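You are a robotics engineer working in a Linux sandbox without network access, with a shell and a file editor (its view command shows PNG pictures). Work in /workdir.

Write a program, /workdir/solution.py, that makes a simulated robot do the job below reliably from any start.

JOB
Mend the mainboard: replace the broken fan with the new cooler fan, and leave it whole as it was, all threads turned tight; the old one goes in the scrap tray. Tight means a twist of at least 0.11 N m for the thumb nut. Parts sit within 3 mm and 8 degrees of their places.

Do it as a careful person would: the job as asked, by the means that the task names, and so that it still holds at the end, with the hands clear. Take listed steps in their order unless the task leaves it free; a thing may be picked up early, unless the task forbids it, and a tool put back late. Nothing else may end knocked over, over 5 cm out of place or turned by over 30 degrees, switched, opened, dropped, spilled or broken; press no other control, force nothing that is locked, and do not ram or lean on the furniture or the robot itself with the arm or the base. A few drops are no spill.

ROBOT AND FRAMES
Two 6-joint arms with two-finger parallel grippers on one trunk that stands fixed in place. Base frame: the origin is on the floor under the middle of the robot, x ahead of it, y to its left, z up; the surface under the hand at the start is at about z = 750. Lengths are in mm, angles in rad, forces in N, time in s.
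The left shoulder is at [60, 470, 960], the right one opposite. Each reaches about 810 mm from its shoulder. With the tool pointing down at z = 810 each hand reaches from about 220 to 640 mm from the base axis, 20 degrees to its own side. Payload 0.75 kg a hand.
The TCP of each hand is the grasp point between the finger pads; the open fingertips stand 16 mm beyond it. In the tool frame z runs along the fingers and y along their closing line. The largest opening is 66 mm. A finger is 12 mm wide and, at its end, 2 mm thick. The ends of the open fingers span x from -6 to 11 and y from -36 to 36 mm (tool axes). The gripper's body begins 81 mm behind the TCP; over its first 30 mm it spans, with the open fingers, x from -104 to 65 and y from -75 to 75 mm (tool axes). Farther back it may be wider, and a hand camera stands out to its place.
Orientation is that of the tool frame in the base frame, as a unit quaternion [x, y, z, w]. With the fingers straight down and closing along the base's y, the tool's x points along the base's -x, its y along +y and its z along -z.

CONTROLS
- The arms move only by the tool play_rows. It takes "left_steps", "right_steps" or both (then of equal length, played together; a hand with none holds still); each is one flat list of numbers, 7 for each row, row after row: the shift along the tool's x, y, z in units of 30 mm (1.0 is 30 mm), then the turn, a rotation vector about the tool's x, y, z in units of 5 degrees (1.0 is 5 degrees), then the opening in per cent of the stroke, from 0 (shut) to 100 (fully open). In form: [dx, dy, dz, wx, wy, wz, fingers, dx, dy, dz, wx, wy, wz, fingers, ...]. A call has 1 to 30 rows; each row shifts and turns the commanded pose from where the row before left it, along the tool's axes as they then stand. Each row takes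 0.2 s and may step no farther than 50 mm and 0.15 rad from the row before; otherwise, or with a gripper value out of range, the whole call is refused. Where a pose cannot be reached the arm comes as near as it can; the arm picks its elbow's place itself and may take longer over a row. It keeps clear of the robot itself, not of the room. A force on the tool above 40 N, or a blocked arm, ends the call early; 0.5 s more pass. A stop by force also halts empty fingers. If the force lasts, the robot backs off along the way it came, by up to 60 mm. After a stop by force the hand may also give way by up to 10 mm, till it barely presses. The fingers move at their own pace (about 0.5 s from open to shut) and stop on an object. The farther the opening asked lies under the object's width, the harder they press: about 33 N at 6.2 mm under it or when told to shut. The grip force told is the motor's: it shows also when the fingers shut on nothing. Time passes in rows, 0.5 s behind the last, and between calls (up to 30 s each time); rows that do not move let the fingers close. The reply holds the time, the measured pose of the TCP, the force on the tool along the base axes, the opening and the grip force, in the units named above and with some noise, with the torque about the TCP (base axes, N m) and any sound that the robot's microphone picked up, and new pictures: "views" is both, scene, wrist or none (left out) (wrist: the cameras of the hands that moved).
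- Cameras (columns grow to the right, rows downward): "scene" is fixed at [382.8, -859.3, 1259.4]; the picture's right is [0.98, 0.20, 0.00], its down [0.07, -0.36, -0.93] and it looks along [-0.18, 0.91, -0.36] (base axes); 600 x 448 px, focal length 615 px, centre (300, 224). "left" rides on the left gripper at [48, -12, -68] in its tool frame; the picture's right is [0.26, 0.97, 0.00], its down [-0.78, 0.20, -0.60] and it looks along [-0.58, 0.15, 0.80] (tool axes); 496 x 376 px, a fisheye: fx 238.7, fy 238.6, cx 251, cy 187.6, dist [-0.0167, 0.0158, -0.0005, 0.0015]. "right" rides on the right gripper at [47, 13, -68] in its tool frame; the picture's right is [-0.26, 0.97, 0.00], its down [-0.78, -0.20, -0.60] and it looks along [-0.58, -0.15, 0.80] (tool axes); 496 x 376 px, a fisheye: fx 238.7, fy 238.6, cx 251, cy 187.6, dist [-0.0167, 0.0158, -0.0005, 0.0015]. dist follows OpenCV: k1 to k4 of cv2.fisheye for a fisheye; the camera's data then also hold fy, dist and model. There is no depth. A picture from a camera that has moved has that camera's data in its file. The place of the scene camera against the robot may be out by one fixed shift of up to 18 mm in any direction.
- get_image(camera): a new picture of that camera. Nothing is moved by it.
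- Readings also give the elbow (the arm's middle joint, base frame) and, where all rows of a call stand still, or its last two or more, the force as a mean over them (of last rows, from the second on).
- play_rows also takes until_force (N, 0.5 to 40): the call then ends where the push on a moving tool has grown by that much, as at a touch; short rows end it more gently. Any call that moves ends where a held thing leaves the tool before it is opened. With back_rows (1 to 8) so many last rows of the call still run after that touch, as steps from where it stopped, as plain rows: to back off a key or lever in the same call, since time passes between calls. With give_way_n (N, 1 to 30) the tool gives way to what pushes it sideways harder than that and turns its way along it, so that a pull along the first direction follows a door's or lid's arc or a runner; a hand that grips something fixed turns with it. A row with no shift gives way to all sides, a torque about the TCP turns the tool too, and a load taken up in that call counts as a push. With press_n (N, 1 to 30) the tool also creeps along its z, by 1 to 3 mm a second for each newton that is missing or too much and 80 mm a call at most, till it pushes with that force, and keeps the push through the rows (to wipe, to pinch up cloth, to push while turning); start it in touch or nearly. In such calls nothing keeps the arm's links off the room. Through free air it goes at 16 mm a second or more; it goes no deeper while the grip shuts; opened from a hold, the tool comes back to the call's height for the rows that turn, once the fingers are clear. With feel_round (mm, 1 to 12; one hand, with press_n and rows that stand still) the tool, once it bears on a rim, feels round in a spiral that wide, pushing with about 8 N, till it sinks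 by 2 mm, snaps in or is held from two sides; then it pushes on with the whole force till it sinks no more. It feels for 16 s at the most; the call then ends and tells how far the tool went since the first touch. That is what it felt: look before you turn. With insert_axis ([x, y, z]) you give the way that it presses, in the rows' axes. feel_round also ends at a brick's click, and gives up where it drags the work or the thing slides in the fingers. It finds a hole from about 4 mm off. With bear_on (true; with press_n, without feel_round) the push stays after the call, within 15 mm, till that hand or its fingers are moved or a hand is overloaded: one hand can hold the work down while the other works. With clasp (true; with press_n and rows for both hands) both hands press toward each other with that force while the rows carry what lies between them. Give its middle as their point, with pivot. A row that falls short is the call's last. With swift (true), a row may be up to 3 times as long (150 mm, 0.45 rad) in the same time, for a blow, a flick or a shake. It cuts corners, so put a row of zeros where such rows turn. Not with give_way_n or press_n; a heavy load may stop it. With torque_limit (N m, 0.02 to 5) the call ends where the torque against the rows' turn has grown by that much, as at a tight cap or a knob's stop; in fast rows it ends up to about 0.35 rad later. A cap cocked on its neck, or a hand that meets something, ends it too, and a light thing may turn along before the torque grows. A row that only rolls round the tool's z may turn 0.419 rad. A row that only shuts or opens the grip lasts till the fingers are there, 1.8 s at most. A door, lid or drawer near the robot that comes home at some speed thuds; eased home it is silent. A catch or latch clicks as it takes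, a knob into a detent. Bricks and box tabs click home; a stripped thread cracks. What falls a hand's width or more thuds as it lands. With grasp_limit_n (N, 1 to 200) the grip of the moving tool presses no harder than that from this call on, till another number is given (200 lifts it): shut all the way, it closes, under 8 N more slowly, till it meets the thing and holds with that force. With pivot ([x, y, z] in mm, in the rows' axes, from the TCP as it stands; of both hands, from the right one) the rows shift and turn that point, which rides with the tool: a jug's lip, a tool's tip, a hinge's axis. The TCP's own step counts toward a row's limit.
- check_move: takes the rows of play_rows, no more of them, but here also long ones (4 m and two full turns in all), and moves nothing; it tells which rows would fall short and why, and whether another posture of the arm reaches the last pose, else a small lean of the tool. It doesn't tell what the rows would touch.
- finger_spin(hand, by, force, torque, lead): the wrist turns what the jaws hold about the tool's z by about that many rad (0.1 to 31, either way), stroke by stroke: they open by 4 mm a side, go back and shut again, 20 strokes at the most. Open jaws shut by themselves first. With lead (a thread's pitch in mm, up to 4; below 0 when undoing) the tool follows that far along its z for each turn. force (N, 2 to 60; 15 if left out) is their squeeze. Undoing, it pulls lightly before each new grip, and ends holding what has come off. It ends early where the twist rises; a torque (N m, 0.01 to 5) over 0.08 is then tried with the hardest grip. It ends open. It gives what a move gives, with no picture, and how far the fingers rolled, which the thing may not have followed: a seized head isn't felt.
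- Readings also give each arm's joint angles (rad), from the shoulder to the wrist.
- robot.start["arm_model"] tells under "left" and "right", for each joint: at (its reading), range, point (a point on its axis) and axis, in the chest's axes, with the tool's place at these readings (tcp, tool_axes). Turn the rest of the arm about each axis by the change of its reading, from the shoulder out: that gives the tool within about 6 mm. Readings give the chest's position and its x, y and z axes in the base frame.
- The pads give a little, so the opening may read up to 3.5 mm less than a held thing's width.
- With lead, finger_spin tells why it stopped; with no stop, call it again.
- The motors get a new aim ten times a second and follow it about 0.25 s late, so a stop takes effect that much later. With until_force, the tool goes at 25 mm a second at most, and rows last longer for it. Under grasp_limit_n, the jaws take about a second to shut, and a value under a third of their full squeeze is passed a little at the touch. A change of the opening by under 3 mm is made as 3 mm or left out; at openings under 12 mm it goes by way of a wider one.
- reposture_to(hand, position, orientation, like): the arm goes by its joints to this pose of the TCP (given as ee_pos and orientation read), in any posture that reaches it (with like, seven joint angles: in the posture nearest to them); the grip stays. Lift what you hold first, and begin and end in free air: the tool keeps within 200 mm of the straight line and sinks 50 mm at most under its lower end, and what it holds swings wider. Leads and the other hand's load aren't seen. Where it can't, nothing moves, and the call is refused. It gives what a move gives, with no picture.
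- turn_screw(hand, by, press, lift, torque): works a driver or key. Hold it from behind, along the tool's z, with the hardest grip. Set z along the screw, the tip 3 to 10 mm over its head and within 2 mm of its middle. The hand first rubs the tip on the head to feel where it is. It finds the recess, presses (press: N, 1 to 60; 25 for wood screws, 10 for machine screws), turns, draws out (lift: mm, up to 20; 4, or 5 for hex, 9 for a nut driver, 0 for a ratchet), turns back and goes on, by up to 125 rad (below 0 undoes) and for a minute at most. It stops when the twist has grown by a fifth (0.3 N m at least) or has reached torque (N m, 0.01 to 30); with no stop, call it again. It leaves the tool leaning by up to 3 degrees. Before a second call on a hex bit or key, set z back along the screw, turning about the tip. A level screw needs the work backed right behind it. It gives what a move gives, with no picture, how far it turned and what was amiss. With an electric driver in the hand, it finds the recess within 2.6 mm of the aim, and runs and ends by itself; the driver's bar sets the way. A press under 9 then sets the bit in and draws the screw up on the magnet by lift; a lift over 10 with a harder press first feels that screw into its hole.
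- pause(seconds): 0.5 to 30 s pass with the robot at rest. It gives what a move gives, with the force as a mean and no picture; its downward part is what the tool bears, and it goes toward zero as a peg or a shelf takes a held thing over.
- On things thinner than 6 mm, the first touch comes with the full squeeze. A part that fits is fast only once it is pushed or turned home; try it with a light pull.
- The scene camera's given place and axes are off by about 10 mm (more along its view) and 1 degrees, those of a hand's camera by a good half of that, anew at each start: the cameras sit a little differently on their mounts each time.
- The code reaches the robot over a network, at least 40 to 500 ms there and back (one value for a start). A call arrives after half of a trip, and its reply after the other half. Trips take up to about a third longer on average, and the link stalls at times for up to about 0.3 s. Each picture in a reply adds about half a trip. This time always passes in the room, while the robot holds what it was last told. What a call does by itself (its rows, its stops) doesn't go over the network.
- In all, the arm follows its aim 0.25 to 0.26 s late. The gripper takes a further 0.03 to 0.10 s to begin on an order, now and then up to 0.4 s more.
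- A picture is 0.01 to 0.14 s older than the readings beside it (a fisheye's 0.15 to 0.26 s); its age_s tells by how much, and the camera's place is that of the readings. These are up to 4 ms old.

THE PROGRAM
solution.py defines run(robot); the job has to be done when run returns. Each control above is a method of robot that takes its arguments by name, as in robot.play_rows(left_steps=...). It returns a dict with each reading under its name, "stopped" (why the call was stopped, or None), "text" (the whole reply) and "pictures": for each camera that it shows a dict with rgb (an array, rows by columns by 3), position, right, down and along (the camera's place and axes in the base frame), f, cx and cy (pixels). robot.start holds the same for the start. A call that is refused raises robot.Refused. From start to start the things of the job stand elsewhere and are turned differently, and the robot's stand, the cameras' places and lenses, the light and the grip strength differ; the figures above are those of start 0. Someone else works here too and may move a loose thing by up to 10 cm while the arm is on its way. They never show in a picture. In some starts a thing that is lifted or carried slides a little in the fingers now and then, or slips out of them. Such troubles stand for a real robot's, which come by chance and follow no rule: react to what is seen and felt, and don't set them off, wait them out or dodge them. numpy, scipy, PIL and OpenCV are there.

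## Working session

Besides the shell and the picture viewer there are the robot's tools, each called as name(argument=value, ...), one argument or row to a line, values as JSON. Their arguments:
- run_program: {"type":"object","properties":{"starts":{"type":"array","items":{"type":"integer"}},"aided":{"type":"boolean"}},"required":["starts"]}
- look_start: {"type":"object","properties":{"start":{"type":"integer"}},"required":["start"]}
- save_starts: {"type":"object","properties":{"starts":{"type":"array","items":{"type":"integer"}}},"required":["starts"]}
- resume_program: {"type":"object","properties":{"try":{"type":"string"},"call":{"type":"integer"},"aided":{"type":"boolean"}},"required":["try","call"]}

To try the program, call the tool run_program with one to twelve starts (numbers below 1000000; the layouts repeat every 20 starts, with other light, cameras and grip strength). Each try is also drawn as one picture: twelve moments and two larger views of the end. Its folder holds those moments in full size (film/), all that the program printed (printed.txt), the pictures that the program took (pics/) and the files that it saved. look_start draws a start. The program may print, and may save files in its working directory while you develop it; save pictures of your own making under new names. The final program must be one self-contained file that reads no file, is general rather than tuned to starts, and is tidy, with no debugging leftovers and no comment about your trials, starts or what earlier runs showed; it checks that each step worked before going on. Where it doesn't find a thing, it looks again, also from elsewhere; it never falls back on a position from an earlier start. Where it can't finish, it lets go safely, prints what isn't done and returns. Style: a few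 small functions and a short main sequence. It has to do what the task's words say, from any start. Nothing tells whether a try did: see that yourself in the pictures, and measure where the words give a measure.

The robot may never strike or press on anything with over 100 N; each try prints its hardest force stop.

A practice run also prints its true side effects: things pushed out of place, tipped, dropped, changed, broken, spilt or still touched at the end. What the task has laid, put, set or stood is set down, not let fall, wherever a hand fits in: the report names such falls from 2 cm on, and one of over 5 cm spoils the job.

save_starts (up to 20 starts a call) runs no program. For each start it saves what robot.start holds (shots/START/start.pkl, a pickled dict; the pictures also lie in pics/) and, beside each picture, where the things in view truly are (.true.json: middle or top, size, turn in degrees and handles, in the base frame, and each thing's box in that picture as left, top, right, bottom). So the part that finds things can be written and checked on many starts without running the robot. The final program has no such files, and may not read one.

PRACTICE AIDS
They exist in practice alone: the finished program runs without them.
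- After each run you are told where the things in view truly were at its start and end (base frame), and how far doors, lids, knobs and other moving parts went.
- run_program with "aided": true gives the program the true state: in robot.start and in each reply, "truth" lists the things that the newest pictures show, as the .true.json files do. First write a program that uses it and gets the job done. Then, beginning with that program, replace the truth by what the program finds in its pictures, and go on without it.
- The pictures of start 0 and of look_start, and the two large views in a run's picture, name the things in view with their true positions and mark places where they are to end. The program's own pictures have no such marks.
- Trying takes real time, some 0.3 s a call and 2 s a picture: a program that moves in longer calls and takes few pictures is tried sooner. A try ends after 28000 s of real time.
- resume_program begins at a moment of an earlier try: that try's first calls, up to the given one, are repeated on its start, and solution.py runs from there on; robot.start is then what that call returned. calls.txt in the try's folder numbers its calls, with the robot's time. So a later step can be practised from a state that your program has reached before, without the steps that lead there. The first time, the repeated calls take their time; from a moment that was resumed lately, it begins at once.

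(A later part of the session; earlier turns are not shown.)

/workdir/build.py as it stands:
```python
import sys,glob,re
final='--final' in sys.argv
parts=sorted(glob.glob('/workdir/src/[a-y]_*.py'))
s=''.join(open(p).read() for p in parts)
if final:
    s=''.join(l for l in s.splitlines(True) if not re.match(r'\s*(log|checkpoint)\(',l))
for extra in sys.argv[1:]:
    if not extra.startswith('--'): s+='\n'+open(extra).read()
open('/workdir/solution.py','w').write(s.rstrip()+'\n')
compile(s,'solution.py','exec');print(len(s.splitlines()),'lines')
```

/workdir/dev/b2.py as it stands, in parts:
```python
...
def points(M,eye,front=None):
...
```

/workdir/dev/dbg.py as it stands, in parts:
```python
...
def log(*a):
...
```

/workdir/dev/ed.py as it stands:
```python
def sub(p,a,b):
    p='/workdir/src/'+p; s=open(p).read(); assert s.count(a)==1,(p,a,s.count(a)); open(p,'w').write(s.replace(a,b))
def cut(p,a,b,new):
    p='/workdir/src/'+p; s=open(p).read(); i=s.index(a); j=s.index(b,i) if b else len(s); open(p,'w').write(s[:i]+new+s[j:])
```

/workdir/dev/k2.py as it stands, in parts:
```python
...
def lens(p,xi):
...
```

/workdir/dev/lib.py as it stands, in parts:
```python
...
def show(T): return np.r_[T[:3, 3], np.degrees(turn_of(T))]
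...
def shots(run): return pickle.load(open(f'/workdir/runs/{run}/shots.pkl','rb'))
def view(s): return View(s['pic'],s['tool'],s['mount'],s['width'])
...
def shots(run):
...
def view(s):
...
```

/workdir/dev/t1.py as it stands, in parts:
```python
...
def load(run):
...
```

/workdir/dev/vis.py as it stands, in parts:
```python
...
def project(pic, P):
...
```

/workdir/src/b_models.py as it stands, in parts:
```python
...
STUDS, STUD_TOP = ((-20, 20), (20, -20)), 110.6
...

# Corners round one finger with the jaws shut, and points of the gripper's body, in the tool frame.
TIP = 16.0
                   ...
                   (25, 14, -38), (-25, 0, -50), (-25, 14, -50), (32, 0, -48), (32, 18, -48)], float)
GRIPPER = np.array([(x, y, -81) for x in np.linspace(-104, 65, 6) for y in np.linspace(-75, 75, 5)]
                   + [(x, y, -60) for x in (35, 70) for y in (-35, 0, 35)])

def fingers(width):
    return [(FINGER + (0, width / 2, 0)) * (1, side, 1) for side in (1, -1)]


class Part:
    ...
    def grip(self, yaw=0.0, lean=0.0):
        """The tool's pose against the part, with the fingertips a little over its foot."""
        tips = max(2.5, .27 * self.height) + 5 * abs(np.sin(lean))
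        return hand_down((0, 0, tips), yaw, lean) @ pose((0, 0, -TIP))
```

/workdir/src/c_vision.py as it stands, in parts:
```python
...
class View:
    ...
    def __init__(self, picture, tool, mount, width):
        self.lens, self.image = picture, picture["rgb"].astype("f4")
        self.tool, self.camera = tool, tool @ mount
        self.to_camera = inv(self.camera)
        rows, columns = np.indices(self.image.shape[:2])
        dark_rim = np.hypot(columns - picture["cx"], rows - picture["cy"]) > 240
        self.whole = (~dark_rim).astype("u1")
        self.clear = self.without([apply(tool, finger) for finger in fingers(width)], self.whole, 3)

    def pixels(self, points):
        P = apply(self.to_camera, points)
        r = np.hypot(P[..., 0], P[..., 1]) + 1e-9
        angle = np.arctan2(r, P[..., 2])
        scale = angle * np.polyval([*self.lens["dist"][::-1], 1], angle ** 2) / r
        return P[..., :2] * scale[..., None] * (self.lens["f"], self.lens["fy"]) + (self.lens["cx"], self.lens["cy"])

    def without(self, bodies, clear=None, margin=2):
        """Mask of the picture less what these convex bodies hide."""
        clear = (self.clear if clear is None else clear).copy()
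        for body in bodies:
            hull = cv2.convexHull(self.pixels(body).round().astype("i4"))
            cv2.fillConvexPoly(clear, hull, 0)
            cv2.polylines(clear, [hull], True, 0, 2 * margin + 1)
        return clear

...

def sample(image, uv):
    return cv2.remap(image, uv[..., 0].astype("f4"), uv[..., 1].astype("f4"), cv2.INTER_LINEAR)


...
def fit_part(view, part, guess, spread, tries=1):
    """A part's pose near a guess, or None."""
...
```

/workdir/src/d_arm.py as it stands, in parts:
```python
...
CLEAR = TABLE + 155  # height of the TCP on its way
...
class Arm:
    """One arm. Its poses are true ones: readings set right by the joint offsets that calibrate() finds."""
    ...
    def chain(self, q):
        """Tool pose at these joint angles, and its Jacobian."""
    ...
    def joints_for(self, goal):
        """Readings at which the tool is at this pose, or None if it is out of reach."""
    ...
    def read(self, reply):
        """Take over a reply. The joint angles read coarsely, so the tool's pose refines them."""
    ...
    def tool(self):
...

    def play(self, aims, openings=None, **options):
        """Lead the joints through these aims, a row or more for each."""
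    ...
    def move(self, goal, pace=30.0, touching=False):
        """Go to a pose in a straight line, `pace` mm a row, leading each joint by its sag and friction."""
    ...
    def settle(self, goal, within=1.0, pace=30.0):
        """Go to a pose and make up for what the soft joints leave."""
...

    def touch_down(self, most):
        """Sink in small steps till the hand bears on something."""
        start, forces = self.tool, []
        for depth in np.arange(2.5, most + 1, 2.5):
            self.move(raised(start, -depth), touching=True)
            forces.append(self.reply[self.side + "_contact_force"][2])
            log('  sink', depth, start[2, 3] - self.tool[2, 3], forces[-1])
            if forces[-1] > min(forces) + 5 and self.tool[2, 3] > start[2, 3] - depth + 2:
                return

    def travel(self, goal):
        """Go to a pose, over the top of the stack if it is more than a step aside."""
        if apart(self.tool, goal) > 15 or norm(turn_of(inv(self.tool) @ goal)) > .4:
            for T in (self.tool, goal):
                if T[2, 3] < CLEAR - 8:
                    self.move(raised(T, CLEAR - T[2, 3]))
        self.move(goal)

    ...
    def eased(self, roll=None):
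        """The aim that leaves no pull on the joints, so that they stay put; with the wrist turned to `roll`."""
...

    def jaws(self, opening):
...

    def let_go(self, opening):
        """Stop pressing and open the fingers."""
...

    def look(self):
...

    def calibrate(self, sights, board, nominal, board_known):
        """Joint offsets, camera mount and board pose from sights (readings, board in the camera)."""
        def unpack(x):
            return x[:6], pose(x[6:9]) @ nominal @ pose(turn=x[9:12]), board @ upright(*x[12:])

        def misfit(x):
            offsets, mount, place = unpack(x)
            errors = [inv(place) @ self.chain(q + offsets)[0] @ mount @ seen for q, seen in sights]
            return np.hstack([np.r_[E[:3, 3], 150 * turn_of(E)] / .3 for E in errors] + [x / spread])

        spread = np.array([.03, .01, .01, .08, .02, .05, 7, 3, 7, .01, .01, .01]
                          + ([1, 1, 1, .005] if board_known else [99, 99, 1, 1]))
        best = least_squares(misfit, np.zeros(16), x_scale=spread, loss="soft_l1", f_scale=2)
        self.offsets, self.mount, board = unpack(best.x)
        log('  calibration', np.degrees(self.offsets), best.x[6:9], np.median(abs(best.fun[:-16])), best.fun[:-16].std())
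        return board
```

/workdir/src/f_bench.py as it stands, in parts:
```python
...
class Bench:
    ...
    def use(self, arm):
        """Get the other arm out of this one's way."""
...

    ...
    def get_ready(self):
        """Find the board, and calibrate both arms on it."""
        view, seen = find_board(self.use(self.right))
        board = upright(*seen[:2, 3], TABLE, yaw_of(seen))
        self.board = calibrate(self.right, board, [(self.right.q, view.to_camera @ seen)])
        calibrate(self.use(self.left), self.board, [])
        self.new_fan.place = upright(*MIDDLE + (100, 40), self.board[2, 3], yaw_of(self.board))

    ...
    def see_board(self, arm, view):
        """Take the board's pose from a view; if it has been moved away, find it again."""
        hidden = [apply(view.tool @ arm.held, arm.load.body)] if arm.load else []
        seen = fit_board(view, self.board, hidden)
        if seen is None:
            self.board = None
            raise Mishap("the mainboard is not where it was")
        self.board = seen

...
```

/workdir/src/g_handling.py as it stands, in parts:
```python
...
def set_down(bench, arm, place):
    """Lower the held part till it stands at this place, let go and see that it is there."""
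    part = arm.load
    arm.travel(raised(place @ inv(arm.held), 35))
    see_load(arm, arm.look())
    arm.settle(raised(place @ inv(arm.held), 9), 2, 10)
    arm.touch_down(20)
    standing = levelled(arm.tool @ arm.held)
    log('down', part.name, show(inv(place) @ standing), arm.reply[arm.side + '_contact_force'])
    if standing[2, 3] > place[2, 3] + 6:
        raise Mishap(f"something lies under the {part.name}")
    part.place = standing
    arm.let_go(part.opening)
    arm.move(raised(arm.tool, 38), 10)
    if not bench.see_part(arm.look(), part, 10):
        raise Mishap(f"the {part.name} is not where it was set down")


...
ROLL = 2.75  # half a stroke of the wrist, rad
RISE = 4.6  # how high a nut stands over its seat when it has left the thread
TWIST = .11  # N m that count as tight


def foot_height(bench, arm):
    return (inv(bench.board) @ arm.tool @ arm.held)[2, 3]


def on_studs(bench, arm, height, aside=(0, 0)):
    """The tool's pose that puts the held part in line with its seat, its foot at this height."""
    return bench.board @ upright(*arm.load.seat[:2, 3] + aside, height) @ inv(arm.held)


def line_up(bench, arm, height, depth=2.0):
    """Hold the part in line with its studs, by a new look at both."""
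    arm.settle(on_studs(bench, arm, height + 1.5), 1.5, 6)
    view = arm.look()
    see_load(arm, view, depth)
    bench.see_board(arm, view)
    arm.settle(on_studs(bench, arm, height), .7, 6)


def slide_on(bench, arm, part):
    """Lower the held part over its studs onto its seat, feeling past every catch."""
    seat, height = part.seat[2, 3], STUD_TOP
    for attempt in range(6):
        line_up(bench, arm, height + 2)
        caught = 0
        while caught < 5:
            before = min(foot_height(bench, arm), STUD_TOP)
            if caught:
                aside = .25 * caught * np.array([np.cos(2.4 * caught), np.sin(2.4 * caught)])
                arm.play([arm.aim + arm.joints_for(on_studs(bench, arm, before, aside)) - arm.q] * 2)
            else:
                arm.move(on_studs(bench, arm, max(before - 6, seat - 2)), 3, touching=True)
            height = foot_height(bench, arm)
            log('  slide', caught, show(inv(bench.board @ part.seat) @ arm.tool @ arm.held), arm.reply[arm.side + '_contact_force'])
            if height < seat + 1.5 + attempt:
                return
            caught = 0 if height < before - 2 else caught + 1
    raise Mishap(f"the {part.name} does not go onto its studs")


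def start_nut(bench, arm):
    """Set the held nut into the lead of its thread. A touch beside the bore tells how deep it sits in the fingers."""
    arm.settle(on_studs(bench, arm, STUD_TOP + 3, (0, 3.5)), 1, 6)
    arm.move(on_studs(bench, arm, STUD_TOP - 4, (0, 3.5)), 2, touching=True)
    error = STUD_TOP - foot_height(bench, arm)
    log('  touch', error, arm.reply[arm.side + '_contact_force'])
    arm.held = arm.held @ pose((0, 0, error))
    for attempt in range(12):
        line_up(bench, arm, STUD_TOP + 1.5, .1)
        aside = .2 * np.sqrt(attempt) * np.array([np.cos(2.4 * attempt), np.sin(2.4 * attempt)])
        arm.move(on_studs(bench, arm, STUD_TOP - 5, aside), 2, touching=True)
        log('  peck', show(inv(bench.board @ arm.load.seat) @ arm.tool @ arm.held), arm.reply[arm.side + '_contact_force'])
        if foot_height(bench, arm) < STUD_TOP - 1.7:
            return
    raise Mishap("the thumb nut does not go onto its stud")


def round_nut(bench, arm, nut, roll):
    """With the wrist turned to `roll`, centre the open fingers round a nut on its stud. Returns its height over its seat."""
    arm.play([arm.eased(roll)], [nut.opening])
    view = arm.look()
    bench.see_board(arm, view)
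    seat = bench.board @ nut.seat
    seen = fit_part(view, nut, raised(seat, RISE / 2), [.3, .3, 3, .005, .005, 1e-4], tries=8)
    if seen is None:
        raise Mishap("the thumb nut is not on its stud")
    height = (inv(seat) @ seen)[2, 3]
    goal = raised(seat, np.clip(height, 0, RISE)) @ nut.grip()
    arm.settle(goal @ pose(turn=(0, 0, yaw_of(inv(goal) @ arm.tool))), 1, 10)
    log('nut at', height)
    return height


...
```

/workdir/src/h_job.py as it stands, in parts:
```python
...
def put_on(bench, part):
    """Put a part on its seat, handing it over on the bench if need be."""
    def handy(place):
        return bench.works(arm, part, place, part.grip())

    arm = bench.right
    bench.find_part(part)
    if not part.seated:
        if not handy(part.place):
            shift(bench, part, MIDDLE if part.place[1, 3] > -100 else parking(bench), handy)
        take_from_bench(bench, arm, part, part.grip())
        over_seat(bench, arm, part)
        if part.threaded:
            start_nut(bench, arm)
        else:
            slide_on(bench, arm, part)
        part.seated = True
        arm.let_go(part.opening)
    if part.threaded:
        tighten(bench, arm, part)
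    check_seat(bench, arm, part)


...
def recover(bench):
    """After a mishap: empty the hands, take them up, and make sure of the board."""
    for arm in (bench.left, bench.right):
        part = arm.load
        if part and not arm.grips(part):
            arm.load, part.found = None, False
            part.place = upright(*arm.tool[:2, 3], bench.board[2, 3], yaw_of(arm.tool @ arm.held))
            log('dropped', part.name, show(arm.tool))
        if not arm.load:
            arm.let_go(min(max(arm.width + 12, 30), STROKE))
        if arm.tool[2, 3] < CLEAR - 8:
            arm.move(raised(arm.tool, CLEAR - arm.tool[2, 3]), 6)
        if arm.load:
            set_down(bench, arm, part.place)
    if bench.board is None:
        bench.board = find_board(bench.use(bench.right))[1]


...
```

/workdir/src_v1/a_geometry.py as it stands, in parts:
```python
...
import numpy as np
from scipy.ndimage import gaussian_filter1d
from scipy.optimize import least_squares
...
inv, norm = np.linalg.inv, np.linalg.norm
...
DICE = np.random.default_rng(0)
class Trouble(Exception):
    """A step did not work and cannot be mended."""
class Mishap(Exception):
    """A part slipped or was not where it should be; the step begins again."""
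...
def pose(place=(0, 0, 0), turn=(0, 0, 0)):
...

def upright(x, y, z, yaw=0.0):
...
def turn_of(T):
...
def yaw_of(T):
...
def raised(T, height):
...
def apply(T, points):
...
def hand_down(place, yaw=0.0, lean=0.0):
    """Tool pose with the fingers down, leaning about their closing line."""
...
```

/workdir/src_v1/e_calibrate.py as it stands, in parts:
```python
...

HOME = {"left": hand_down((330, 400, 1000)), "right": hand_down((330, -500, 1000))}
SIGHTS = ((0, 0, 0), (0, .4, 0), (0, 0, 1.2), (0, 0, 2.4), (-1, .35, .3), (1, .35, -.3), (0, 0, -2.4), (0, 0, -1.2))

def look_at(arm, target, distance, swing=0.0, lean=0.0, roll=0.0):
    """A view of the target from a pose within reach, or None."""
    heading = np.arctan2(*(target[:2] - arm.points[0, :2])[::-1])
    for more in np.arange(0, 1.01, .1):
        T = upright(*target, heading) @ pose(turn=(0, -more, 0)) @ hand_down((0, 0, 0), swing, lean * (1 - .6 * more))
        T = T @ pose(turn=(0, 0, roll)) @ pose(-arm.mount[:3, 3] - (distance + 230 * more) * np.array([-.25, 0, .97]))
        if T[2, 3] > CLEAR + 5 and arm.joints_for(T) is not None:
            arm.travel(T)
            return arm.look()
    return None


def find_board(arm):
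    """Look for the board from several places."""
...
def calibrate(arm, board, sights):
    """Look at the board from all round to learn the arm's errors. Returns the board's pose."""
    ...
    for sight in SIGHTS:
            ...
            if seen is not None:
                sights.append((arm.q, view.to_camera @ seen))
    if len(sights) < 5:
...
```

```bash
cd /workdir && python3 - <<'E'
import glob,numpy as np,re
n=0;tot={}
for d in sorted(glob.glob('runs/020*')):
    seq=[];step=''
    for l in open(d+'/log.txt'):
        w=l.split()
        if w[1]=='=====':
            if seq:
                c=sum(s!='L' and s[0]>0 for s in seq);tot.setdefault(step,[]).append((c,seq.count('L')))
                if seq.count('L')>=3 and n<3:
                    n+=1;print(d,step)
                    for s in seq: print('  ',s if s=='L' else np.array(s).round(2).tolist())
            seq=[];step=' '.join(w[2:-2])
        if w[1]=='slide': seq.append(list(map(float,re.findall(r'-?\d+\.?\d*',l)[1:])))
        if w[1]=='look' and 'line_up<slide' in l: seq.append('L')
for k,v in tot.items(): print(k,v)
E
```

```text
runs/020_start11 put_on dust filter
   L
   [0.0, 1.65, 1.45, 33.32, 0.51, -0.63, -0.33, -1.5, -2.2, 11.2]
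   [1.0, 1.59, 1.39, 33.3, 0.51, -0.62, 0.04, 0.4, 0.2, 9.6]
   [2.0, -0.89, -1.17, 29.03, -0.46, 0.55, -0.18, -1.6, -1.8, 1.2]
   [0.0, 0.49, 0.08, 22.77, -0.05, 0.14, -0.14, -1.1, -0.8, 3.9]
   [0.0, 0.82, 0.13, 19.1, -0.11, -0.08, -0.16, -1.4, -0.3, 12.7]
   [0.0, 0.87, 0.18, 19.01, -0.08, -0.11, -0.16, -4.2, -4.6, 15.8]
   [1.0, 0.79, 0.28, 19.13, 0.02, -0.18, -0.12, -0.5, -1.9, 16.3]
   [2.0, 0.87, 0.31, 19.03, 0.06, -0.2, -0.18, -0.3, -1.1, 15.2]
   [3.0, 0.87, 0.31, 19.03, 0.06, -0.2, -0.18, -0.1, -2.1, 16.1]
   [4.0, 0.7, 0.24, 19.1, 0.22, -0.1, -0.07, 1.0, -0.6, 14.0]
   L
   [0.0, 1.05, 0.65, 20.08, 0.23, -0.21, -0.11, -2.5, -2.2, 17.0]
   [1.0, 0.98, 0.63, 20.1, 0.27, -0.22, -0.12, -4.1, -5.1, 13.7]
   [2.0, 0.98, 0.63, 20.1, 0.27, -0.22, -0.12, -0.6, 0.2, 14.6]
   [3.0, 0.8, 0.57, 20.07, 0.21, -0.15, -0.12, -2.7, -3.5, 10.0]
   [4.0, 0.85, 0.62, 19.92, 0.2, -0.14, -0.12, 1.9, 2.9, 11.4]
   L
   [0.0, 0.46, 0.03, 14.57, -0.06, 0.17, -0.03, -0.1, -0.1, 2.9]
   [0.0, 0.51, 0.04, 7.89, 0.02, 0.03, -0.02, 0.1, 0.9, 2.4]
   [0.0, 0.35, -0.35, 0.84, -0.05, 0.07, -0.02, 1.2, -0.1, 2.8]
runs/020_start13 put_on cooler fan
   L
   [0.0, -0.97, -0.42, 55.75, -0.04, 0.14, 0.0, -0.2, -1.2, 3.0]
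   [0.0, 0.24, 0.03, 50.64, -0.15, -0.0, 0.04, 0.2, -0.6, 3.5]
   [0.0, 0.35, 0.6, 47.75, 0.12, -0.25, -0.02, -0.8, 0.2, 14.5]
   [0.0, 0.45, 0.6, 47.74, 0.34, -0.45, 0.04, -0.8, -0.3, 16.4]
   [1.0, 0.42, 0.51, 47.76, 0.45, -0.33, 0.04, -3.9, -3.1, 13.0]
   [2.0, 0.23, 0.41, 47.64, -0.08, 0.26, 0.04, -5.1, -5.4, 10.8]
   [3.0, 0.23, 0.41, 47.64, -0.08, 0.26, 0.04, -1.8, -1.3, 12.7]
   [4.0, 0.34, 0.57, 47.69, 0.05, 0.03, 0.03, 1.5, 1.4, 15.6]
   L
   [0.0, 1.03, 0.44, 48.25, 0.28, -0.44, -0.27, -0.7, 0.5, 12.8]
   [1.0, 1.05, 0.48, 48.22, 0.28, -0.47, -0.25, -3.6, -2.9, 11.2]
   [2.0, 0.39, -0.08, 48.16, 0.02, -0.06, 0.92, -3.6, -4.5, 6.3]
   [3.0, 0.48, -0.2, 48.17, -0.05, 0.13, 0.81, -4.6, -3.5, 6.3]
   [4.0, 0.89, 0.3, 47.92, 0.0, -0.08, -0.51, 4.9, 5.0, 11.3]
   L
   [0.0, 0.63, 1.57, 47.87, 0.54, -0.24, -0.04, 0.6, -0.1, 13.6]
   [0.0, 0.83, 1.59, 47.85, 0.4, -0.51, -0.05, -2.3, -3.4, 16.3]
   [1.0, 0.81, 1.51, 47.86, 0.38, -0.52, -0.04, -2.4, -2.1, 14.5]
   [2.0, 0.57, 1.06, 47.94, 0.39, -0.32, 0.23, -2.9, -1.0, 8.3]
   [3.0, -0.34, -0.12, 43.18, -0.17, 0.35, -0.14, -1.8, -1.4, 1.6]
   [0.0, 0.58, 0.5, 36.87, 0.17, -0.2, -0.06, -0.1, -0.6, 2.8]
   [0.0, 0.75, 1.36, 30.92, 0.48, -0.14, -0.07, -0.7, -0.1, 3.7]
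   [0.0, 0.71, 1.11, 25.67, 0.36, -0.18, -0.1, 0.6, 0.6, 3.8]
   [0.0, 0.52, 1.23, 20.1, 0.3, -0.12, -0.1, 0.2, -0.1, 3.8]
   [0.0, 0.54, 1.32, 13.91, 0.46, -0.28, 0.04, 0.3, 0.5, 2.5]
   [0.0, 0.63, 1.28, 8.46, 0.26, -0.35, -0.04, -0.1, 0.1, 3.4]
   [0.0, 0.55, 1.5, 3.79, 0.7, -0.36, -0.07, 0.4, -0.7, 3.1]
   [0.0, 0.55, 0.87, -0.42, 0.24, 0.01, -0.05, -6.1, -6.0, 2.2]
runs/020_start13 put_on dust filter
   L
   [0.0, -0.28, 0.12, 26.88, 0.07, -0.03, 0.04, -1.8, -1.9, 2.8]
   [0.0, 0.5, 0.69, 21.88, 0.12, 0.02, -0.04, -0.6, -2.2, 4.0]
   [0.0, 0.57, 0.9, 19.44, 0.2, -0.18, -0.07, -0.9, -1.5, 15.9]
   [0.0, 0.6, 0.96, 19.34, 0.4, -0.35, -0.07, -1.9, -2.6, 16.9]
   [1.0, 0.49, 0.78, 19.34, 0.34, -0.32, -0.07, -8.7, -8.5, 12.9]
   [2.0, 0.47, 0.75, 19.44, 0.09, -0.08, -0.08, -6.5, -6.7, 9.9]
   [3.0, 0.44, 0.66, 19.39, 0.06, -0.08, -0.07, -2.7, -2.0, 11.2]
   [4.0, 0.45, 0.47, 19.39, -0.11, -0.01, 0.01, -3.8, -2.5, 8.0]
   L
   [0.0, 0.21, 1.37, 18.8, 0.1, -0.11, -0.11, -1.1, -1.9, 12.5]
   [0.0, 0.48, 1.42, 18.63, 0.24, -0.07, -0.01, -2.4, -2.1, 16.4]
   [1.0, 0.49, 1.39, 18.75, 0.32, -0.15, -0.01, -5.7, -5.4, 13.4]
   [2.0, 0.54, 1.17, 18.72, 0.35, -0.09, -0.02, -4.1, -3.1, 11.3]
   [3.0, 0.54, 1.17, 18.72, 0.35, -0.09, -0.02, -1.8, -2.3, 11.5]
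   [4.0, 0.55, 1.1, 18.72, 0.35, -0.09, -0.03, -1.9, -0.5, 10.0]
   L
   [0.0, 1.02, 0.68, 18.99, 0.29, -0.22, -0.12, -4.3, -3.5, 10.2]
   [1.0, 0.96, 0.67, 18.93, 0.25, -0.18, -0.12, -6.5, -5.9, 8.8]
   [2.0, 1.03, 0.67, 18.93, 0.25, -0.18, -0.13, 0.5, 0.3, 12.4]
   [3.0, 0.83, 0.58, 18.92, 0.01, 0.1, 0.4, -4.2, -3.6, 9.3]
   [4.0, 0.43, 0.62, 17.76, 0.09, -0.07, 0.12, 6.7, 5.6, 11.8]
   L
   [0.0, 0.64, 0.63, 18.73, 0.14, -0.27, -0.03, -0.2, -2.0, 17.4]
   [1.0, 0.6, 0.61, 18.86, 0.3, -0.41, -0.09, 0.5, -0.6, 16.1]
   [2.0, 0.53, 0.53, 18.79, 0.42, -0.27, -0.1, 0.5, -0.5, 13.8]
   [3.0, 0.41, 0.45, 18.88, 0.27, -0.12, -0.03, -4.8, -4.2, 11.4]
   [4.0, 0.29, 0.32, 18.86, -0.09, 0.15, 0.25, -1.4, -2.5, 8.5]
   L
   [0.0, 0.68, 0.91, 19.52, 0.39, -0.19, -0.04, 0.2, -1.4, 15.0]
   [1.0, 0.73, 0.93, 19.52, 0.47, -0.28, -0.04, -1.7, -2.5, 11.5]
   [2.0, 0.58, 0.96, 19.43, 0.39, -0.22, -0.02, -4.5, -5.0, 9.0]
   [3.0, 0.51, 0.8, 19.48, 0.33, -0.19, -0.01, -4.2, -4.5, 8.7]
   [4.0, -0.42, -0.21, 16.69, -0.41, 0.19, -0.19, 1.5, 0.8, 2.6]
   [0.0, 0.64, 0.87, 12.16, 0.39, 0.01, -0.06, -0.4, 0.3, 3.7]
   [0.0, 0.67, 0.17, 6.54, 0.28, -0.3, 0.05, -0.6, -1.9, 2.2]
   [0.0, 0.2, 0.84, 0.88, 0.33, -0.29, -0.02, 0.3, -0.7, 3.9]
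put_on cooler fan [(0, 1), (1, 1), (0, 1), (11, 3), (8, 2), (0, 1), (8, 3), (2, 1), (16, 4)]
put_on air duct [(0, 1), (4, 2), (4, 1), (0, 1), (0, 1), (6, 2), (4, 2), (0, 1), (4, 1)]
put_on dust filter [(1, 1), (10, 3), (0, 1), (20, 5), (0, 1), (4, 2), (0, 1), (4, 1), (0, 1)]
put_on grille [(0, 1), (0, 1), (4, 2), (0, 1), (0, 1), (0, 1), (4, 1), (0, 1), (0, 1)]
put_on spacer [(0, 1), (0, 1), (0, 1), (0, 1), (0, 1), (0, 1), (0, 1), (0, 1), (0, 1), (0, 1), (0, 1), (0, 1), (0, 1), (0, 1), (0, 1), (0, 1), (0, 1), (1, 1)]
```

```bash
cd /workdir && cp -r src src_v2 && python3 - <<'E'
import sys; sys.path.insert(0,'dev')
from ed import *
# --- geometry / imports
sub('a_geometry.py','from scipy.ndimage import gaussian_filter1d','from scipy.ndimage import distance_transform_edt, gaussian_filter1d, map_coordinates')
# --- finger model
cut('b_models.py','# Corners round one finger','GRIPPER = ','''# One finger with the jaws shut, in the tool frame: corners round it, and points of its outline in the hand's camera.
TIP, PAD = 16.0, 3.5  # how far the fingertips stand beyond the TCP, and the middle of the pads beside it
FINGER = np.array([(9, 0, TIP), (-2, 0, TIP), (9, 2, TIP), (-2, 2, TIP), (16, 8, -11), (-12, 0, -17), (25, 0, -38),
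                   (25, 14, -38), (-25, 0, -50), (-25, 14, -50), (32, 0, -48), (32, 18, -48)], float)
FINGER_OUTLINE = np.vstack([np.linspace((8.6, .85, TIP), (13.2, 7.7, -4), 9)[1:],
                            np.linspace((8.6, 0, TIP), (-1.4, 0, TIP), 7)[1:-1],
                            np.linspace((-1.4, 0, TIP), (-5, 0, -4), 9)[1:]])
''')
sub('b_models.py','''def fingers(width):
    return [(FINGER + (0, width / 2, 0))''','''def fingers(width, finger=FINGER):
    return [(finger + (0, width / 2, 0))''')
sub('b_models.py','@ pose((0, 0, -TIP))','@ pose((-PAD, 0, -TIP))')
# --- projection as a function
cut('c_vision.py','    def pixels(self','    def without','''    def pixels(self, points):
        return project(self.lens, apply(self.to_camera, points))

''')
sub('c_vision.py','self.tool, self.camera = tool, tool @ mount','self.tool, self.camera, self.width = tool, tool @ mount, width')
sub('c_vision.py','def sample(image, uv):','''def project(lens, P):
    """Where points of a fisheye camera's frame show in its picture."""
    r = np.hypot(P[..., 0], P[..., 1]) + 1e-9
    angle = np.arctan2(r, P[..., 2])
    scale = angle * np.polyval([*lens["dist"][::-1], 1], angle ** 2) / r
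    return P[..., :2] * scale[..., None] * (lens["f"], lens["fy"]) + (lens["cx"], lens["cy"])


def finger_misfit(views):
    """A function of the camera's mount: by how many pixels it misses the fingers, which are dark in all views."""
    grey = np.max([view.image for view in views], (0, 3))
    grey = cv2.resize(grey, None, fx=3, fy=3, interpolation=cv2.INTER_CUBIC)
    dark = grey < .9 * np.percentile(grey[300:900, 300:1200], [10, 70]).mean()
    outside = (distance_transform_edt(~dark) - distance_transform_edt(dark) + dark - .5) / 3
    outline = np.vstack(fingers(views[-1].width, FINGER_OUTLINE))

    def misfit(mount):
        uv = project(views[-1].lens, apply(inv(mount), outline))
        return map_coordinates(outside, 3 * uv.T[::-1] + 1, order=1, mode="nearest")
    return misfit


def sample(image, uv):''')
# --- calibration
cut('d_arm.py','    def calibrate(self','        spread = np','''    def calibrate(self, sights, board, nominal, board_known):
        """Joint offsets, camera mount and board pose from sights (readings, view, board as seen in it)."""
        def unpack(x):
            return x[:6], pose(x[6:9]) @ nominal @ pose(turn=x[9:12]), board @ upright(*x[12:])

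        def misfit(x):
            offsets, mount, place = unpack(x)
            errors = [inv(place) @ self.chain(q + offsets)[0] @ mount @ view.to_camera @ seen for q, view, seen in sights]
            errors = [np.r_[E[:3, 3], 150 * turn_of(E)] / .3 for E in errors]
            return np.hstack([*errors, weight * off_fingers(mount), x / spread])

        off_fingers, weight = finger_misfit([view for _, view, _ in sights]), 1.5 * (len(sights) > 4)
''')
sub('d_arm.py',"np.median(abs(best.fun[:-16])), best.fun[:-16].std())","np.median(abs(best.fun[:-58])), best.fun[:-58].std(), best.fun[-58:-16].std())")
sub('e_calibrate.py','sights.append((arm.q, view.to_camera @ seen))','sights.append((arm.q, view, seen))')
sub('f_bench.py','[(self.right.q, view.to_camera @ seen)]','[(self.right.q, view, seen)]')
# --- keep-out
sub('e_calibrate.py','HOME = {"left": hand_down((330, 400, 1000)), "right": hand_down((330, -500, 1000))}','HOME = {"left": hand_down((230, 290, 1010), -.4), "right": hand_down((330, -500, 1000))}')
sub('e_calibrate.py','''def look_at(arm''','''def headroom(T):
    """Whether the hand keeps clear of the lamp and the shelf at the far left of the bench."""
    return (apply(T, [(0, 0, -80), (-150, 0, -110)]) @ (1, .5, 0)).max() < 500


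def look_at(arm''')
sub('e_calibrate.py','if T[2, 3] > CLEAR + 5 and arm','if T[2, 3] > CLEAR + 5 and headroom(T) and arm')
E
cat > dev/u8.py <<'E'
exec(open('/workdir/dev/lib.py').read())
class R: start=pickle.load(open('/workdir/shots/0/start.pkl','rb'))
for side in('left','right'):
    A=Arm(R,side);print(side,A.joints_for(HOME[side]),headroom(HOME[side]))
for x, y in ((340, -200), (430, -300), (290, -150), (430, -130), (320, -400)):
    T=hand_down((x, y, 1010), lean=-.25);print(x,y,headroom(T),apply(T,[(0,0,-80),(-150,0,-110)]))
import collections
C=collections.Counter();N=collections.Counter()
for d in sorted(glob.glob('/workdir/runs/019*')+glob.glob('/workdir/runs/020*')):
    for s in shots(os.path.basename(d)):
        k=s['side'],s['tag'];N[k]+=1
        if not headroom(s['tool']): C[k]+=1
for k in C: print(k,C[k],N[k])
E
python3 dev/u8.py
```

```text
left [ 0.81 -0.35  2.1   0.    1.4   0.41] True
right [-0.11 -0.26  2.06 -0.    1.35 -0.11] True
340 -200 True [[ 359.79 -200.   1087.51]
 [ 512.55 -200.   1079.47]]
430 -300 True [[ 449.79 -300.   1087.51]
 [ 602.55 -300.   1079.47]]
290 -150 True [[ 309.79 -150.   1087.51]
 [ 462.55 -150.   1079.47]]
430 -130 False [[ 449.79 -130.   1087.51]
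 [ 602.55 -130.   1079.47]]
320 -400 True [[ 339.79 -400.   1087.51]
 [ 492.55 -400.   1079.47]]
('left', 'look_at<views_round') 26 49
('right', 'look_at<views_round') 2 2
('left', 'scrap<persist') 24 24
('left', 'set_down<scrap') 30 30
('left', 'take_from_bench<shift') 12 15
('right', 'take_from_bench<shift') 12 24
('right', 'round_nut<unscrew') 3 321
('right', 'take_from_stack<shift') 4 129
('right', 'take_from_bench<put_on') 12 350
('right', 'set_down<shift') 4 274
('left', 'take_from_bench<scrap') 3 74
('right', 'over_seat<take_from_stack') 2 139
('right', 'over_seat<put_on') 2 114
('right', 'line_up<slide_on') 1 105
('right', 'over_seat<check_seat') 2 113
('right', 'line_up<start_nut') 1 30
```

```bash
cd /workdir && cat > dev/u9.py <<'E'
exec(open('/workdir/dev/lib.py').read())
class R: start=pickle.load(open('/workdir/shots/0/start.pkl','rb'))
arms={s:Arm(R,s) for s in('left','right')}
def pick(arm,target,distance,swing=0,lean=0,roll=0):
    heading = np.arctan2(*(target[:2] - arm.points[0, :2])[::-1])
    for more in np.arange(0, 1.01, .1):
        T = upright(*target, heading) @ pose(turn=(0, -more, 0)) @ hand_down((0, 0, 0), swing, lean * (1 - .6 * more))
        T = T @ pose(turn=(0, 0, roll)) @ pose(-arm.mount[:3, 3] - (distance + 230 * more) * np.array([-.25, 0, .97]))
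        if T[2, 3] > CLEAR + 5 and headroom(T) and arm.joints_for(T) is not None: return more,T
    return None,None
for dist in(240,320):
  print(dist)
  for y in range(450,-500,-100):
    row=[]
    for x in range(250,620,50):
        m,T=pick(arms['left' if y>0 else 'right'],np.array([x,y,750.]),dist);row.append('  - ' if m is None else '%4.1f'%m)
    print('%5d'%y,*row)
import json
for n in range(20):
    t=json.load(open(glob.glob(f'/workdir/shots/{n}/pics/*scene*.true.json')[0]))
    t=t if isinstance(t,list) else t.get('things',t)
    print(n,[(a['name'][:6],[round(v) for v in a.get('centre',a.get('top'))[:2]]) for a in t if a['name'] in('cooler fan','mainboard','scrap tray')])
E
python3 dev/u9.py
```

```text
240
  450  0.3  0.4  0.5  0.6  0.7  0.8   -    - 
  350  0.1  0.3  0.5  0.6  0.7  0.8   -    - 
  250  0.0  0.0  0.3  0.5  0.6  0.7  0.9  0.9
  150  0.0  0.0  0.0  0.3  0.5  0.7  0.8  0.9
   50  0.0  0.0  0.0  0.0  0.3  0.6  0.7  0.9
  -50  0.0  0.0  0.0  0.1  0.2  0.3  0.4  0.5
 -150  0.0  0.0  0.0  0.0  0.1  0.2  0.3  0.4
 -250  0.0  0.0  0.0  0.0  0.0  0.1  0.2  0.3
 -350  0.0  0.0  0.0  0.0  0.0  0.0  0.1  0.2
 -450  0.0  0.0  0.0  0.0  0.0  0.0  0.0  0.1
320
  450  0.3  0.4  0.5  0.5  0.6  0.7  0.8   - 
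  350  0.1  0.3  0.4  0.5  0.6  0.7  0.8  0.8
  250  0.0  0.0  0.3  0.4  0.5  0.6  0.7  0.8
  150  0.0  0.0  0.0  0.2  0.4  0.6  0.7  0.8
   50  0.0  0.0  0.0  0.0  0.2  0.5  0.6  0.8
  -50  0.0  0.0  0.0  0.1  0.2  0.3  0.3  0.4
 -150  0.0  0.0  0.0  0.0  0.1  0.2  0.3  0.3
 -250  0.0  0.0  0.0  0.0  0.0  0.1  0.2  0.3
 -350  0.0  0.0  0.0  0.0  0.0  0.0  0.0  0.2
 -450  0.0  0.0  0.0  0.0  0.0  0.0  0.0  0.0
0 [('mainbo', [288, -144]), ('cooler', [345, 142])]
1 [('mainbo', [326, -135]), ('cooler', [387, 30]), ('scrap ', [340, 185])]
2 [('mainbo', [394, -153]), ('cooler', [399, 84]), ('scrap ', [403, 200])]
3 [('mainbo', [293, -142]), ('cooler', [351, 83]), ('scrap ', [290, 235])]
4 [('mainbo', [326, -158]), ('cooler', [397, 113]), ('scrap ', [316, 245])]
5 [('mainbo', [396, -343]), ('cooler', [406, -118]), ('scrap ', [413, 64])]
6 [('mainbo', [381, -109]), ('cooler', [427, 89]), ('scrap ', [432, 186])]
7 [('mainbo', [325, -176]), ('cooler', [367, 8]), ('scrap ', [340, 135])]
8 [('mainbo', [322, -256]), ('cooler', [370, 5]), ('scrap ', [352, 93])]
9 [('mainbo', [385, -126]), ('cooler', [420, 58]), ('scrap ', [390, 235])]
10 [('mainbo', [450, -266]), ('cooler', [504, -41]), ('scrap ', [440, 135])]
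11 [('mainbo', [328, -119]), ('cooler', [363, 71]), ('scrap ', [340, 185])]
12 [('mainbo', [381, -184]), ('cooler', [404, 54]), ('scrap ', [390, 185])]
13 [('mainbo', [374, -131]), ('cooler', [415, 64]), ('scrap ', [390, 235])]
14 [('mainbo', [331, -149]), ('cooler', [370, 155]), ('scrap ', [345, 249])]
15 [('mainbo', [297, -286]), ('cooler', [372, -90]), ('scrap ', [314, 104])]
16 [('mainbo', [340, -144]), ('cooler', [370, 105]), ('scrap ', [345, 217])]
17 [('mainbo', [346, -263]), ('cooler', [390, -45]), ('scrap ', [340, 135])]
18 [('mainbo', [338, -153]), ('cooler', [370, 55]), ('scrap ', [340, 185])]
19 [('mainbo', [388, -135]), ('cooler', [432, 14]), ('scrap ', [390, 135])]
```

```bash
cd /workdir && python3 - <<'E'
import sys; sys.path.insert(0,'dev')
from ed import *
sub('e_calibrate.py','(430, -130)','(380, -130)')
cut('d_arm.py','    def touch_down','    def travel','''    def touch_down(self, start, most):
        """Sink from this pose in small steps till the hand bears on something."""
        least = np.inf
        for depth in np.arange(1.5, most + 1, 1.5):
            self.move(raised(start, -depth), touching=True)
            force, lag = self.reply[self.side + "_contact_force"][2], self.tool[2, 3] - start[2, 3] + depth
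            log('  sink', depth, lag, force)
            least = min(least, force)
            if force > least + (5 if lag > 2 else 12):
                return

''')
sub('g_handling.py','arm.touch_down(20)','arm.touch_down(arm.tool, 20)')
cut('g_handling.py','def foot_height','def on_studs','''def off_seat(bench, arm):
    """Where the held part's foot is, from the middle of its seat."""
    return (inv(bench.board @ arm.load.seat) @ arm.tool @ arm.held)[:3, 3]


''')
cut('g_handling.py','def on_studs','def line_up','''def on_studs(bench, arm, height, aside=(0, 0)):
    """The tool's pose that puts the held part in line with its seat, this high over it."""
    return bench.board @ arm.load.seat @ pose((*aside, height)) @ inv(arm.held)


''')
cut('g_handling.py','def slide_on','def round_nut','''def slide_on(bench, arm, part):
    """Lower the held part over its studs onto its seat, steering it past every catch."""
    height = STUD_TOP - part.seat[2, 3]
    for attempt in range(8):
        line_up(bench, arm, height + 2)
        aim = height = height + 2
        aside, caught = np.zeros(2), 0
        while caught < 8:
            caught = caught + 1 if height > aim + 2 else 0
            aim = max(min(aim, height) - 2.5, -2) if not caught else aim
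            arm.move(on_studs(bench, arm, aim, aside + .4 * min(caught, 1) * DICE.normal(size=2)), touching=True)
            *error, height = off_seat(bench, arm)
            aside = np.clip(aside - .6 * np.array(error), -1.5, 1.5)
            log('  slide', caught, show(inv(bench.board @ part.seat) @ arm.tool @ arm.held), arm.reply[arm.side + '_contact_force'], aside)
            if height < 1.2 + attempt / 2:
                return
            caught += aim == -2 and not caught
    raise Mishap(f"the {part.name} does not go onto its studs")


def start_nut(bench, arm, nut):
    """Set the held nut into the lead of its thread. A touch beside the bore tells how deep it sits in the fingers."""
    top = STUD_TOP - nut.seat[2, 3]
    beside = on_studs(bench, arm, top + 3, (0, 3.5))
    arm.settle(beside, 1, 6)
    arm.touch_down(beside, 12)
    log('  touch', top - off_seat(bench, arm)[2], arm.reply[arm.side + '_contact_force'])
    arm.held = arm.held @ pose((0, 0, top - off_seat(bench, arm)[2]))
    for attempt in range(12):
        line_up(bench, arm, top + 1.5, .1)
        aside = .2 * np.sqrt(attempt) * np.array([np.cos(2.4 * attempt), np.sin(2.4 * attempt)])
        arm.touch_down(on_studs(bench, arm, top + .5, aside), 8)
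        log('  peck', off_seat(bench, arm), arm.reply[arm.side + '_contact_force'])
        if off_seat(bench, arm)[2] < top - 1.7:
            return
    raise Mishap("the thumb nut does not go onto its stud")


''')
cut('g_handling.py','def round_nut',None,'''def round_nut(bench, arm, nut, roll, shift=(PAD, 0, 5)):
    """Turn the wrist to `roll` and set the open fingers round a nut on its stud. Returns its height over its seat.

    The usual shift from the plain grip puts the nut deep in the fingers and on the wrist's axis."""
    arm.play([arm.eased(roll)], [nut.opening])
    view = arm.look()
    bench.see_board(arm, view)
    seat = bench.board @ nut.seat
    seen = fit_part(view, nut, raised(seat, RISE / 2), [.3, .3, 3, .005, .005, 1e-4], tries=8)
    if seen is None:
        raise Mishap("the thumb nut is not on its stud")
    height = (inv(seat) @ seen)[2, 3]
    goal = raised(seat, np.clip(height, 0, RISE)) @ nut.grip()
    arm.settle(goal @ pose(turn=(0, 0, yaw_of(inv(goal) @ arm.tool))) @ pose(shift), 1, 10)
    log('nut at', height)
    return height


def unscrew(bench, arm, nut):
    """Turn a nut off its thread, and leave the open fingers round it. Returns its place."""
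    spare = 3  # strokes to go on with once it is seen to be nearly off
    for _ in range(16):
        spare -= round_nut(bench, arm, nut, ROLL) > RISE - 1.3
        aim = arm.eased()
        arm.play([aim, aim, np.r_[aim[:5], -ROLL]], [nut.opening, 0, 0])
        arm.jaws(nut.opening)
        if not spare:
            round_nut(bench, arm, nut, 0.0, (0, 0, 0))
            place = raised(bench.board @ nut.seat, RISE)
            return place @ pose(turn=(0, 0, -yaw_of(inv(place @ nut.grip()) @ arm.tool)))
    raise Trouble("a thumb nut does not come off")


def tighten(bench, arm, nut):
    """Turn a nut down its thread till it takes the full twist, or as much of it as the pads pass on."""
    twists = [0.0] * 3
    for _ in range(16):
        height = round_nut(bench, arm, nut, -ROLL)
        arm.jaws(0)
        width, slipping, tight = arm.width, False, False
        while arm.aim[5] < ROLL - .05 and not slipping and not tight:
            step = 2 * ROLL if height > 2.5 else .12 if np.mean(twists[-2:]) > .08 else .4
            arm.play([arm.eased(min(arm.aim[5] + step, ROLL))] * 5)
            twists.append(arm.reply[arm.side + "_ft_torque"][2])
            log('  twist', arm.q[5], twists[-1], 9 * (arm.aim - arm.q)[5], arm.width)
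            slipping = arm.width < width - .35
            best = np.convolve(twists, np.ones(3) / 3).max()
            tight = height < 2.5 and best > TWIST + (.05 if slipping else .09)
        arm.let_go(nut.opening)
        if tight:
            return
    raise Trouble("a thumb nut does not get tight")


''')
sub('g_handling.py','TWIST = .11  # N m that count as tight','TWIST = .11  # N m that count as tight; the wrist\'s friction adds a little to the reading')
sub('h_job.py','start_nut(bench, arm)','start_nut(bench, arm, part)')
sub('f_bench.py','''            self.board = None
            raise Mishap("the mainboard is not''','''            raise Mishap("the mainboard is not''')
sub('f_bench.py',"from a view; if it has been moved away, find it again.","from a view.")
sub('h_job.py','''    if bench.board is None:
        bench.board = find_board(bench.use(bench.right))[1]
''','''    seen = find_board(bench.use(bench.right))[1]
    bench.board = upright(*seen[:2, 3], bench.board[2, 3], yaw_of(seen))
''')
E
sed -n '/^def slide_on/,/^def start_nut/p' src/g_handling.py
```

```text
def slide_on(bench, arm, part):
    """Lower the held part over its studs onto its seat, steering it past every catch."""
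    height = STUD_TOP - part.seat[2, 3]
    for attempt in range(8):
        line_up(bench, arm, height + 2)
        aim = height = height + 2
        aside, caught = np.zeros(2), 0
        while caught < 8:
            caught = caught + 1 if height > aim + 2 else 0
            aim = max(min(aim, height) - 2.5, -2) if not caught else aim
            arm.move(on_studs(bench, arm, aim, aside + .4 * min(caught, 1) * DICE.normal(size=2)), touching=True)
            *error, height = off_seat(bench, arm)
            aside = np.clip(aside - .6 * np.array(error), -1.5, 1.5)
            log('  slide', caught, show(inv(bench.board @ part.seat) @ arm.tool @ arm.held), arm.reply[arm.side + '_contact_force'], aside)
            if height < 1.2 + attempt / 2:
                return
            caught += aim == -2 and not caught
    raise Mishap(f"the {part.name} does not go onto its studs")


def start_nut(bench, arm, nut):
```

```bash
cd /workdir && python3 - <<'E'
import sys; sys.path.insert(0,'dev')
from ed import *
cut('g_handling.py','        aim = height = height + 2','    raise Mishap(f"the {part.name} does not go onto','''        height, aside, caught = off_seat(bench, arm)[2], np.zeros(2), 0
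        while caught < 8:
            before, dither = height, .4 * DICE.normal(size=2) * (caught > 0)
            arm.move(on_studs(bench, arm, max(height - 3, -2), aside + dither), touching=True)
            *error, height = off_seat(bench, arm)
            log('  slide', caught, show(inv(bench.board @ part.seat) @ arm.tool @ arm.held), arm.reply[arm.side + '_contact_force'], aside)
            if height < 1.2 + attempt / 2:
                return
            aside = np.clip(aside - .6 * np.array(error), -1.5, 1.5)
            caught = caught + 1 if height > before - 1 else 0
''')
E
cat > dev/u10.py <<'E'
# offline: redo the calibration of earlier runs with the finger term
exec(open('/workdir/dev/lib.py').read())
def log(*a):
    if 'calibration' in a[0]: LAST[:]=a[1:]
LAST=[]
for run in sys.argv[1:]:
    n=run.split('start')[1]
    class R: start=pickle.load(open(f'/workdir/shots/{n}/start.pkl','rb'))
    al=shots(run)
    print(run,[l.strip()[:150] for l in open(f'/workdir/runs/{run}/log.txt') if 'calibration' in l][-1])
    for side in('right','left'):
        ss=[s for s in al if s['side']==side and 'calibrate' in s['tag']]
        later=[s for s in al if s['side']==side and 'calibrate' not in s['tag'] and 'find_board' not in s['tag']]
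        f=finger_misfit([view(s) for s in ss])
        print(side,len(ss),f(later[0]['mount']).std(),f(Arm(R,side).mount).std(),(inv(Arm(R,side).mount)@later[0]['mount'])[:3,3])
E
python3 dev/u10.py 020_start8 020_start9; python3 build.py dev/dbg.py
```

```text
020_start8 135   calibration [-1.04  0.93 -0.42  1.53  2.27 -1.4 ] [ 2.47 -0.29 -1.19] 0.69 2.06
right 8 2.219528786384283 4.723115879105261 [ 1.07 -5.41  0.77]
left 8 0.6070747937743978 2.780780198921945 [ 0.36 -1.27 -2.42]
020_start9 122   calibration [-0.5  -0.47  0.32  0.52  1.41  8.46] [-1.93  1.43 -0.33] 0.56 2.33
right 8 0.6105153108702638 5.6301104518688065 [ 0.42 -6.6   4.88]
left 8 0.8145899511103346 5.244785877503204 [0.89 1.99 1.07]
1154 lines
```

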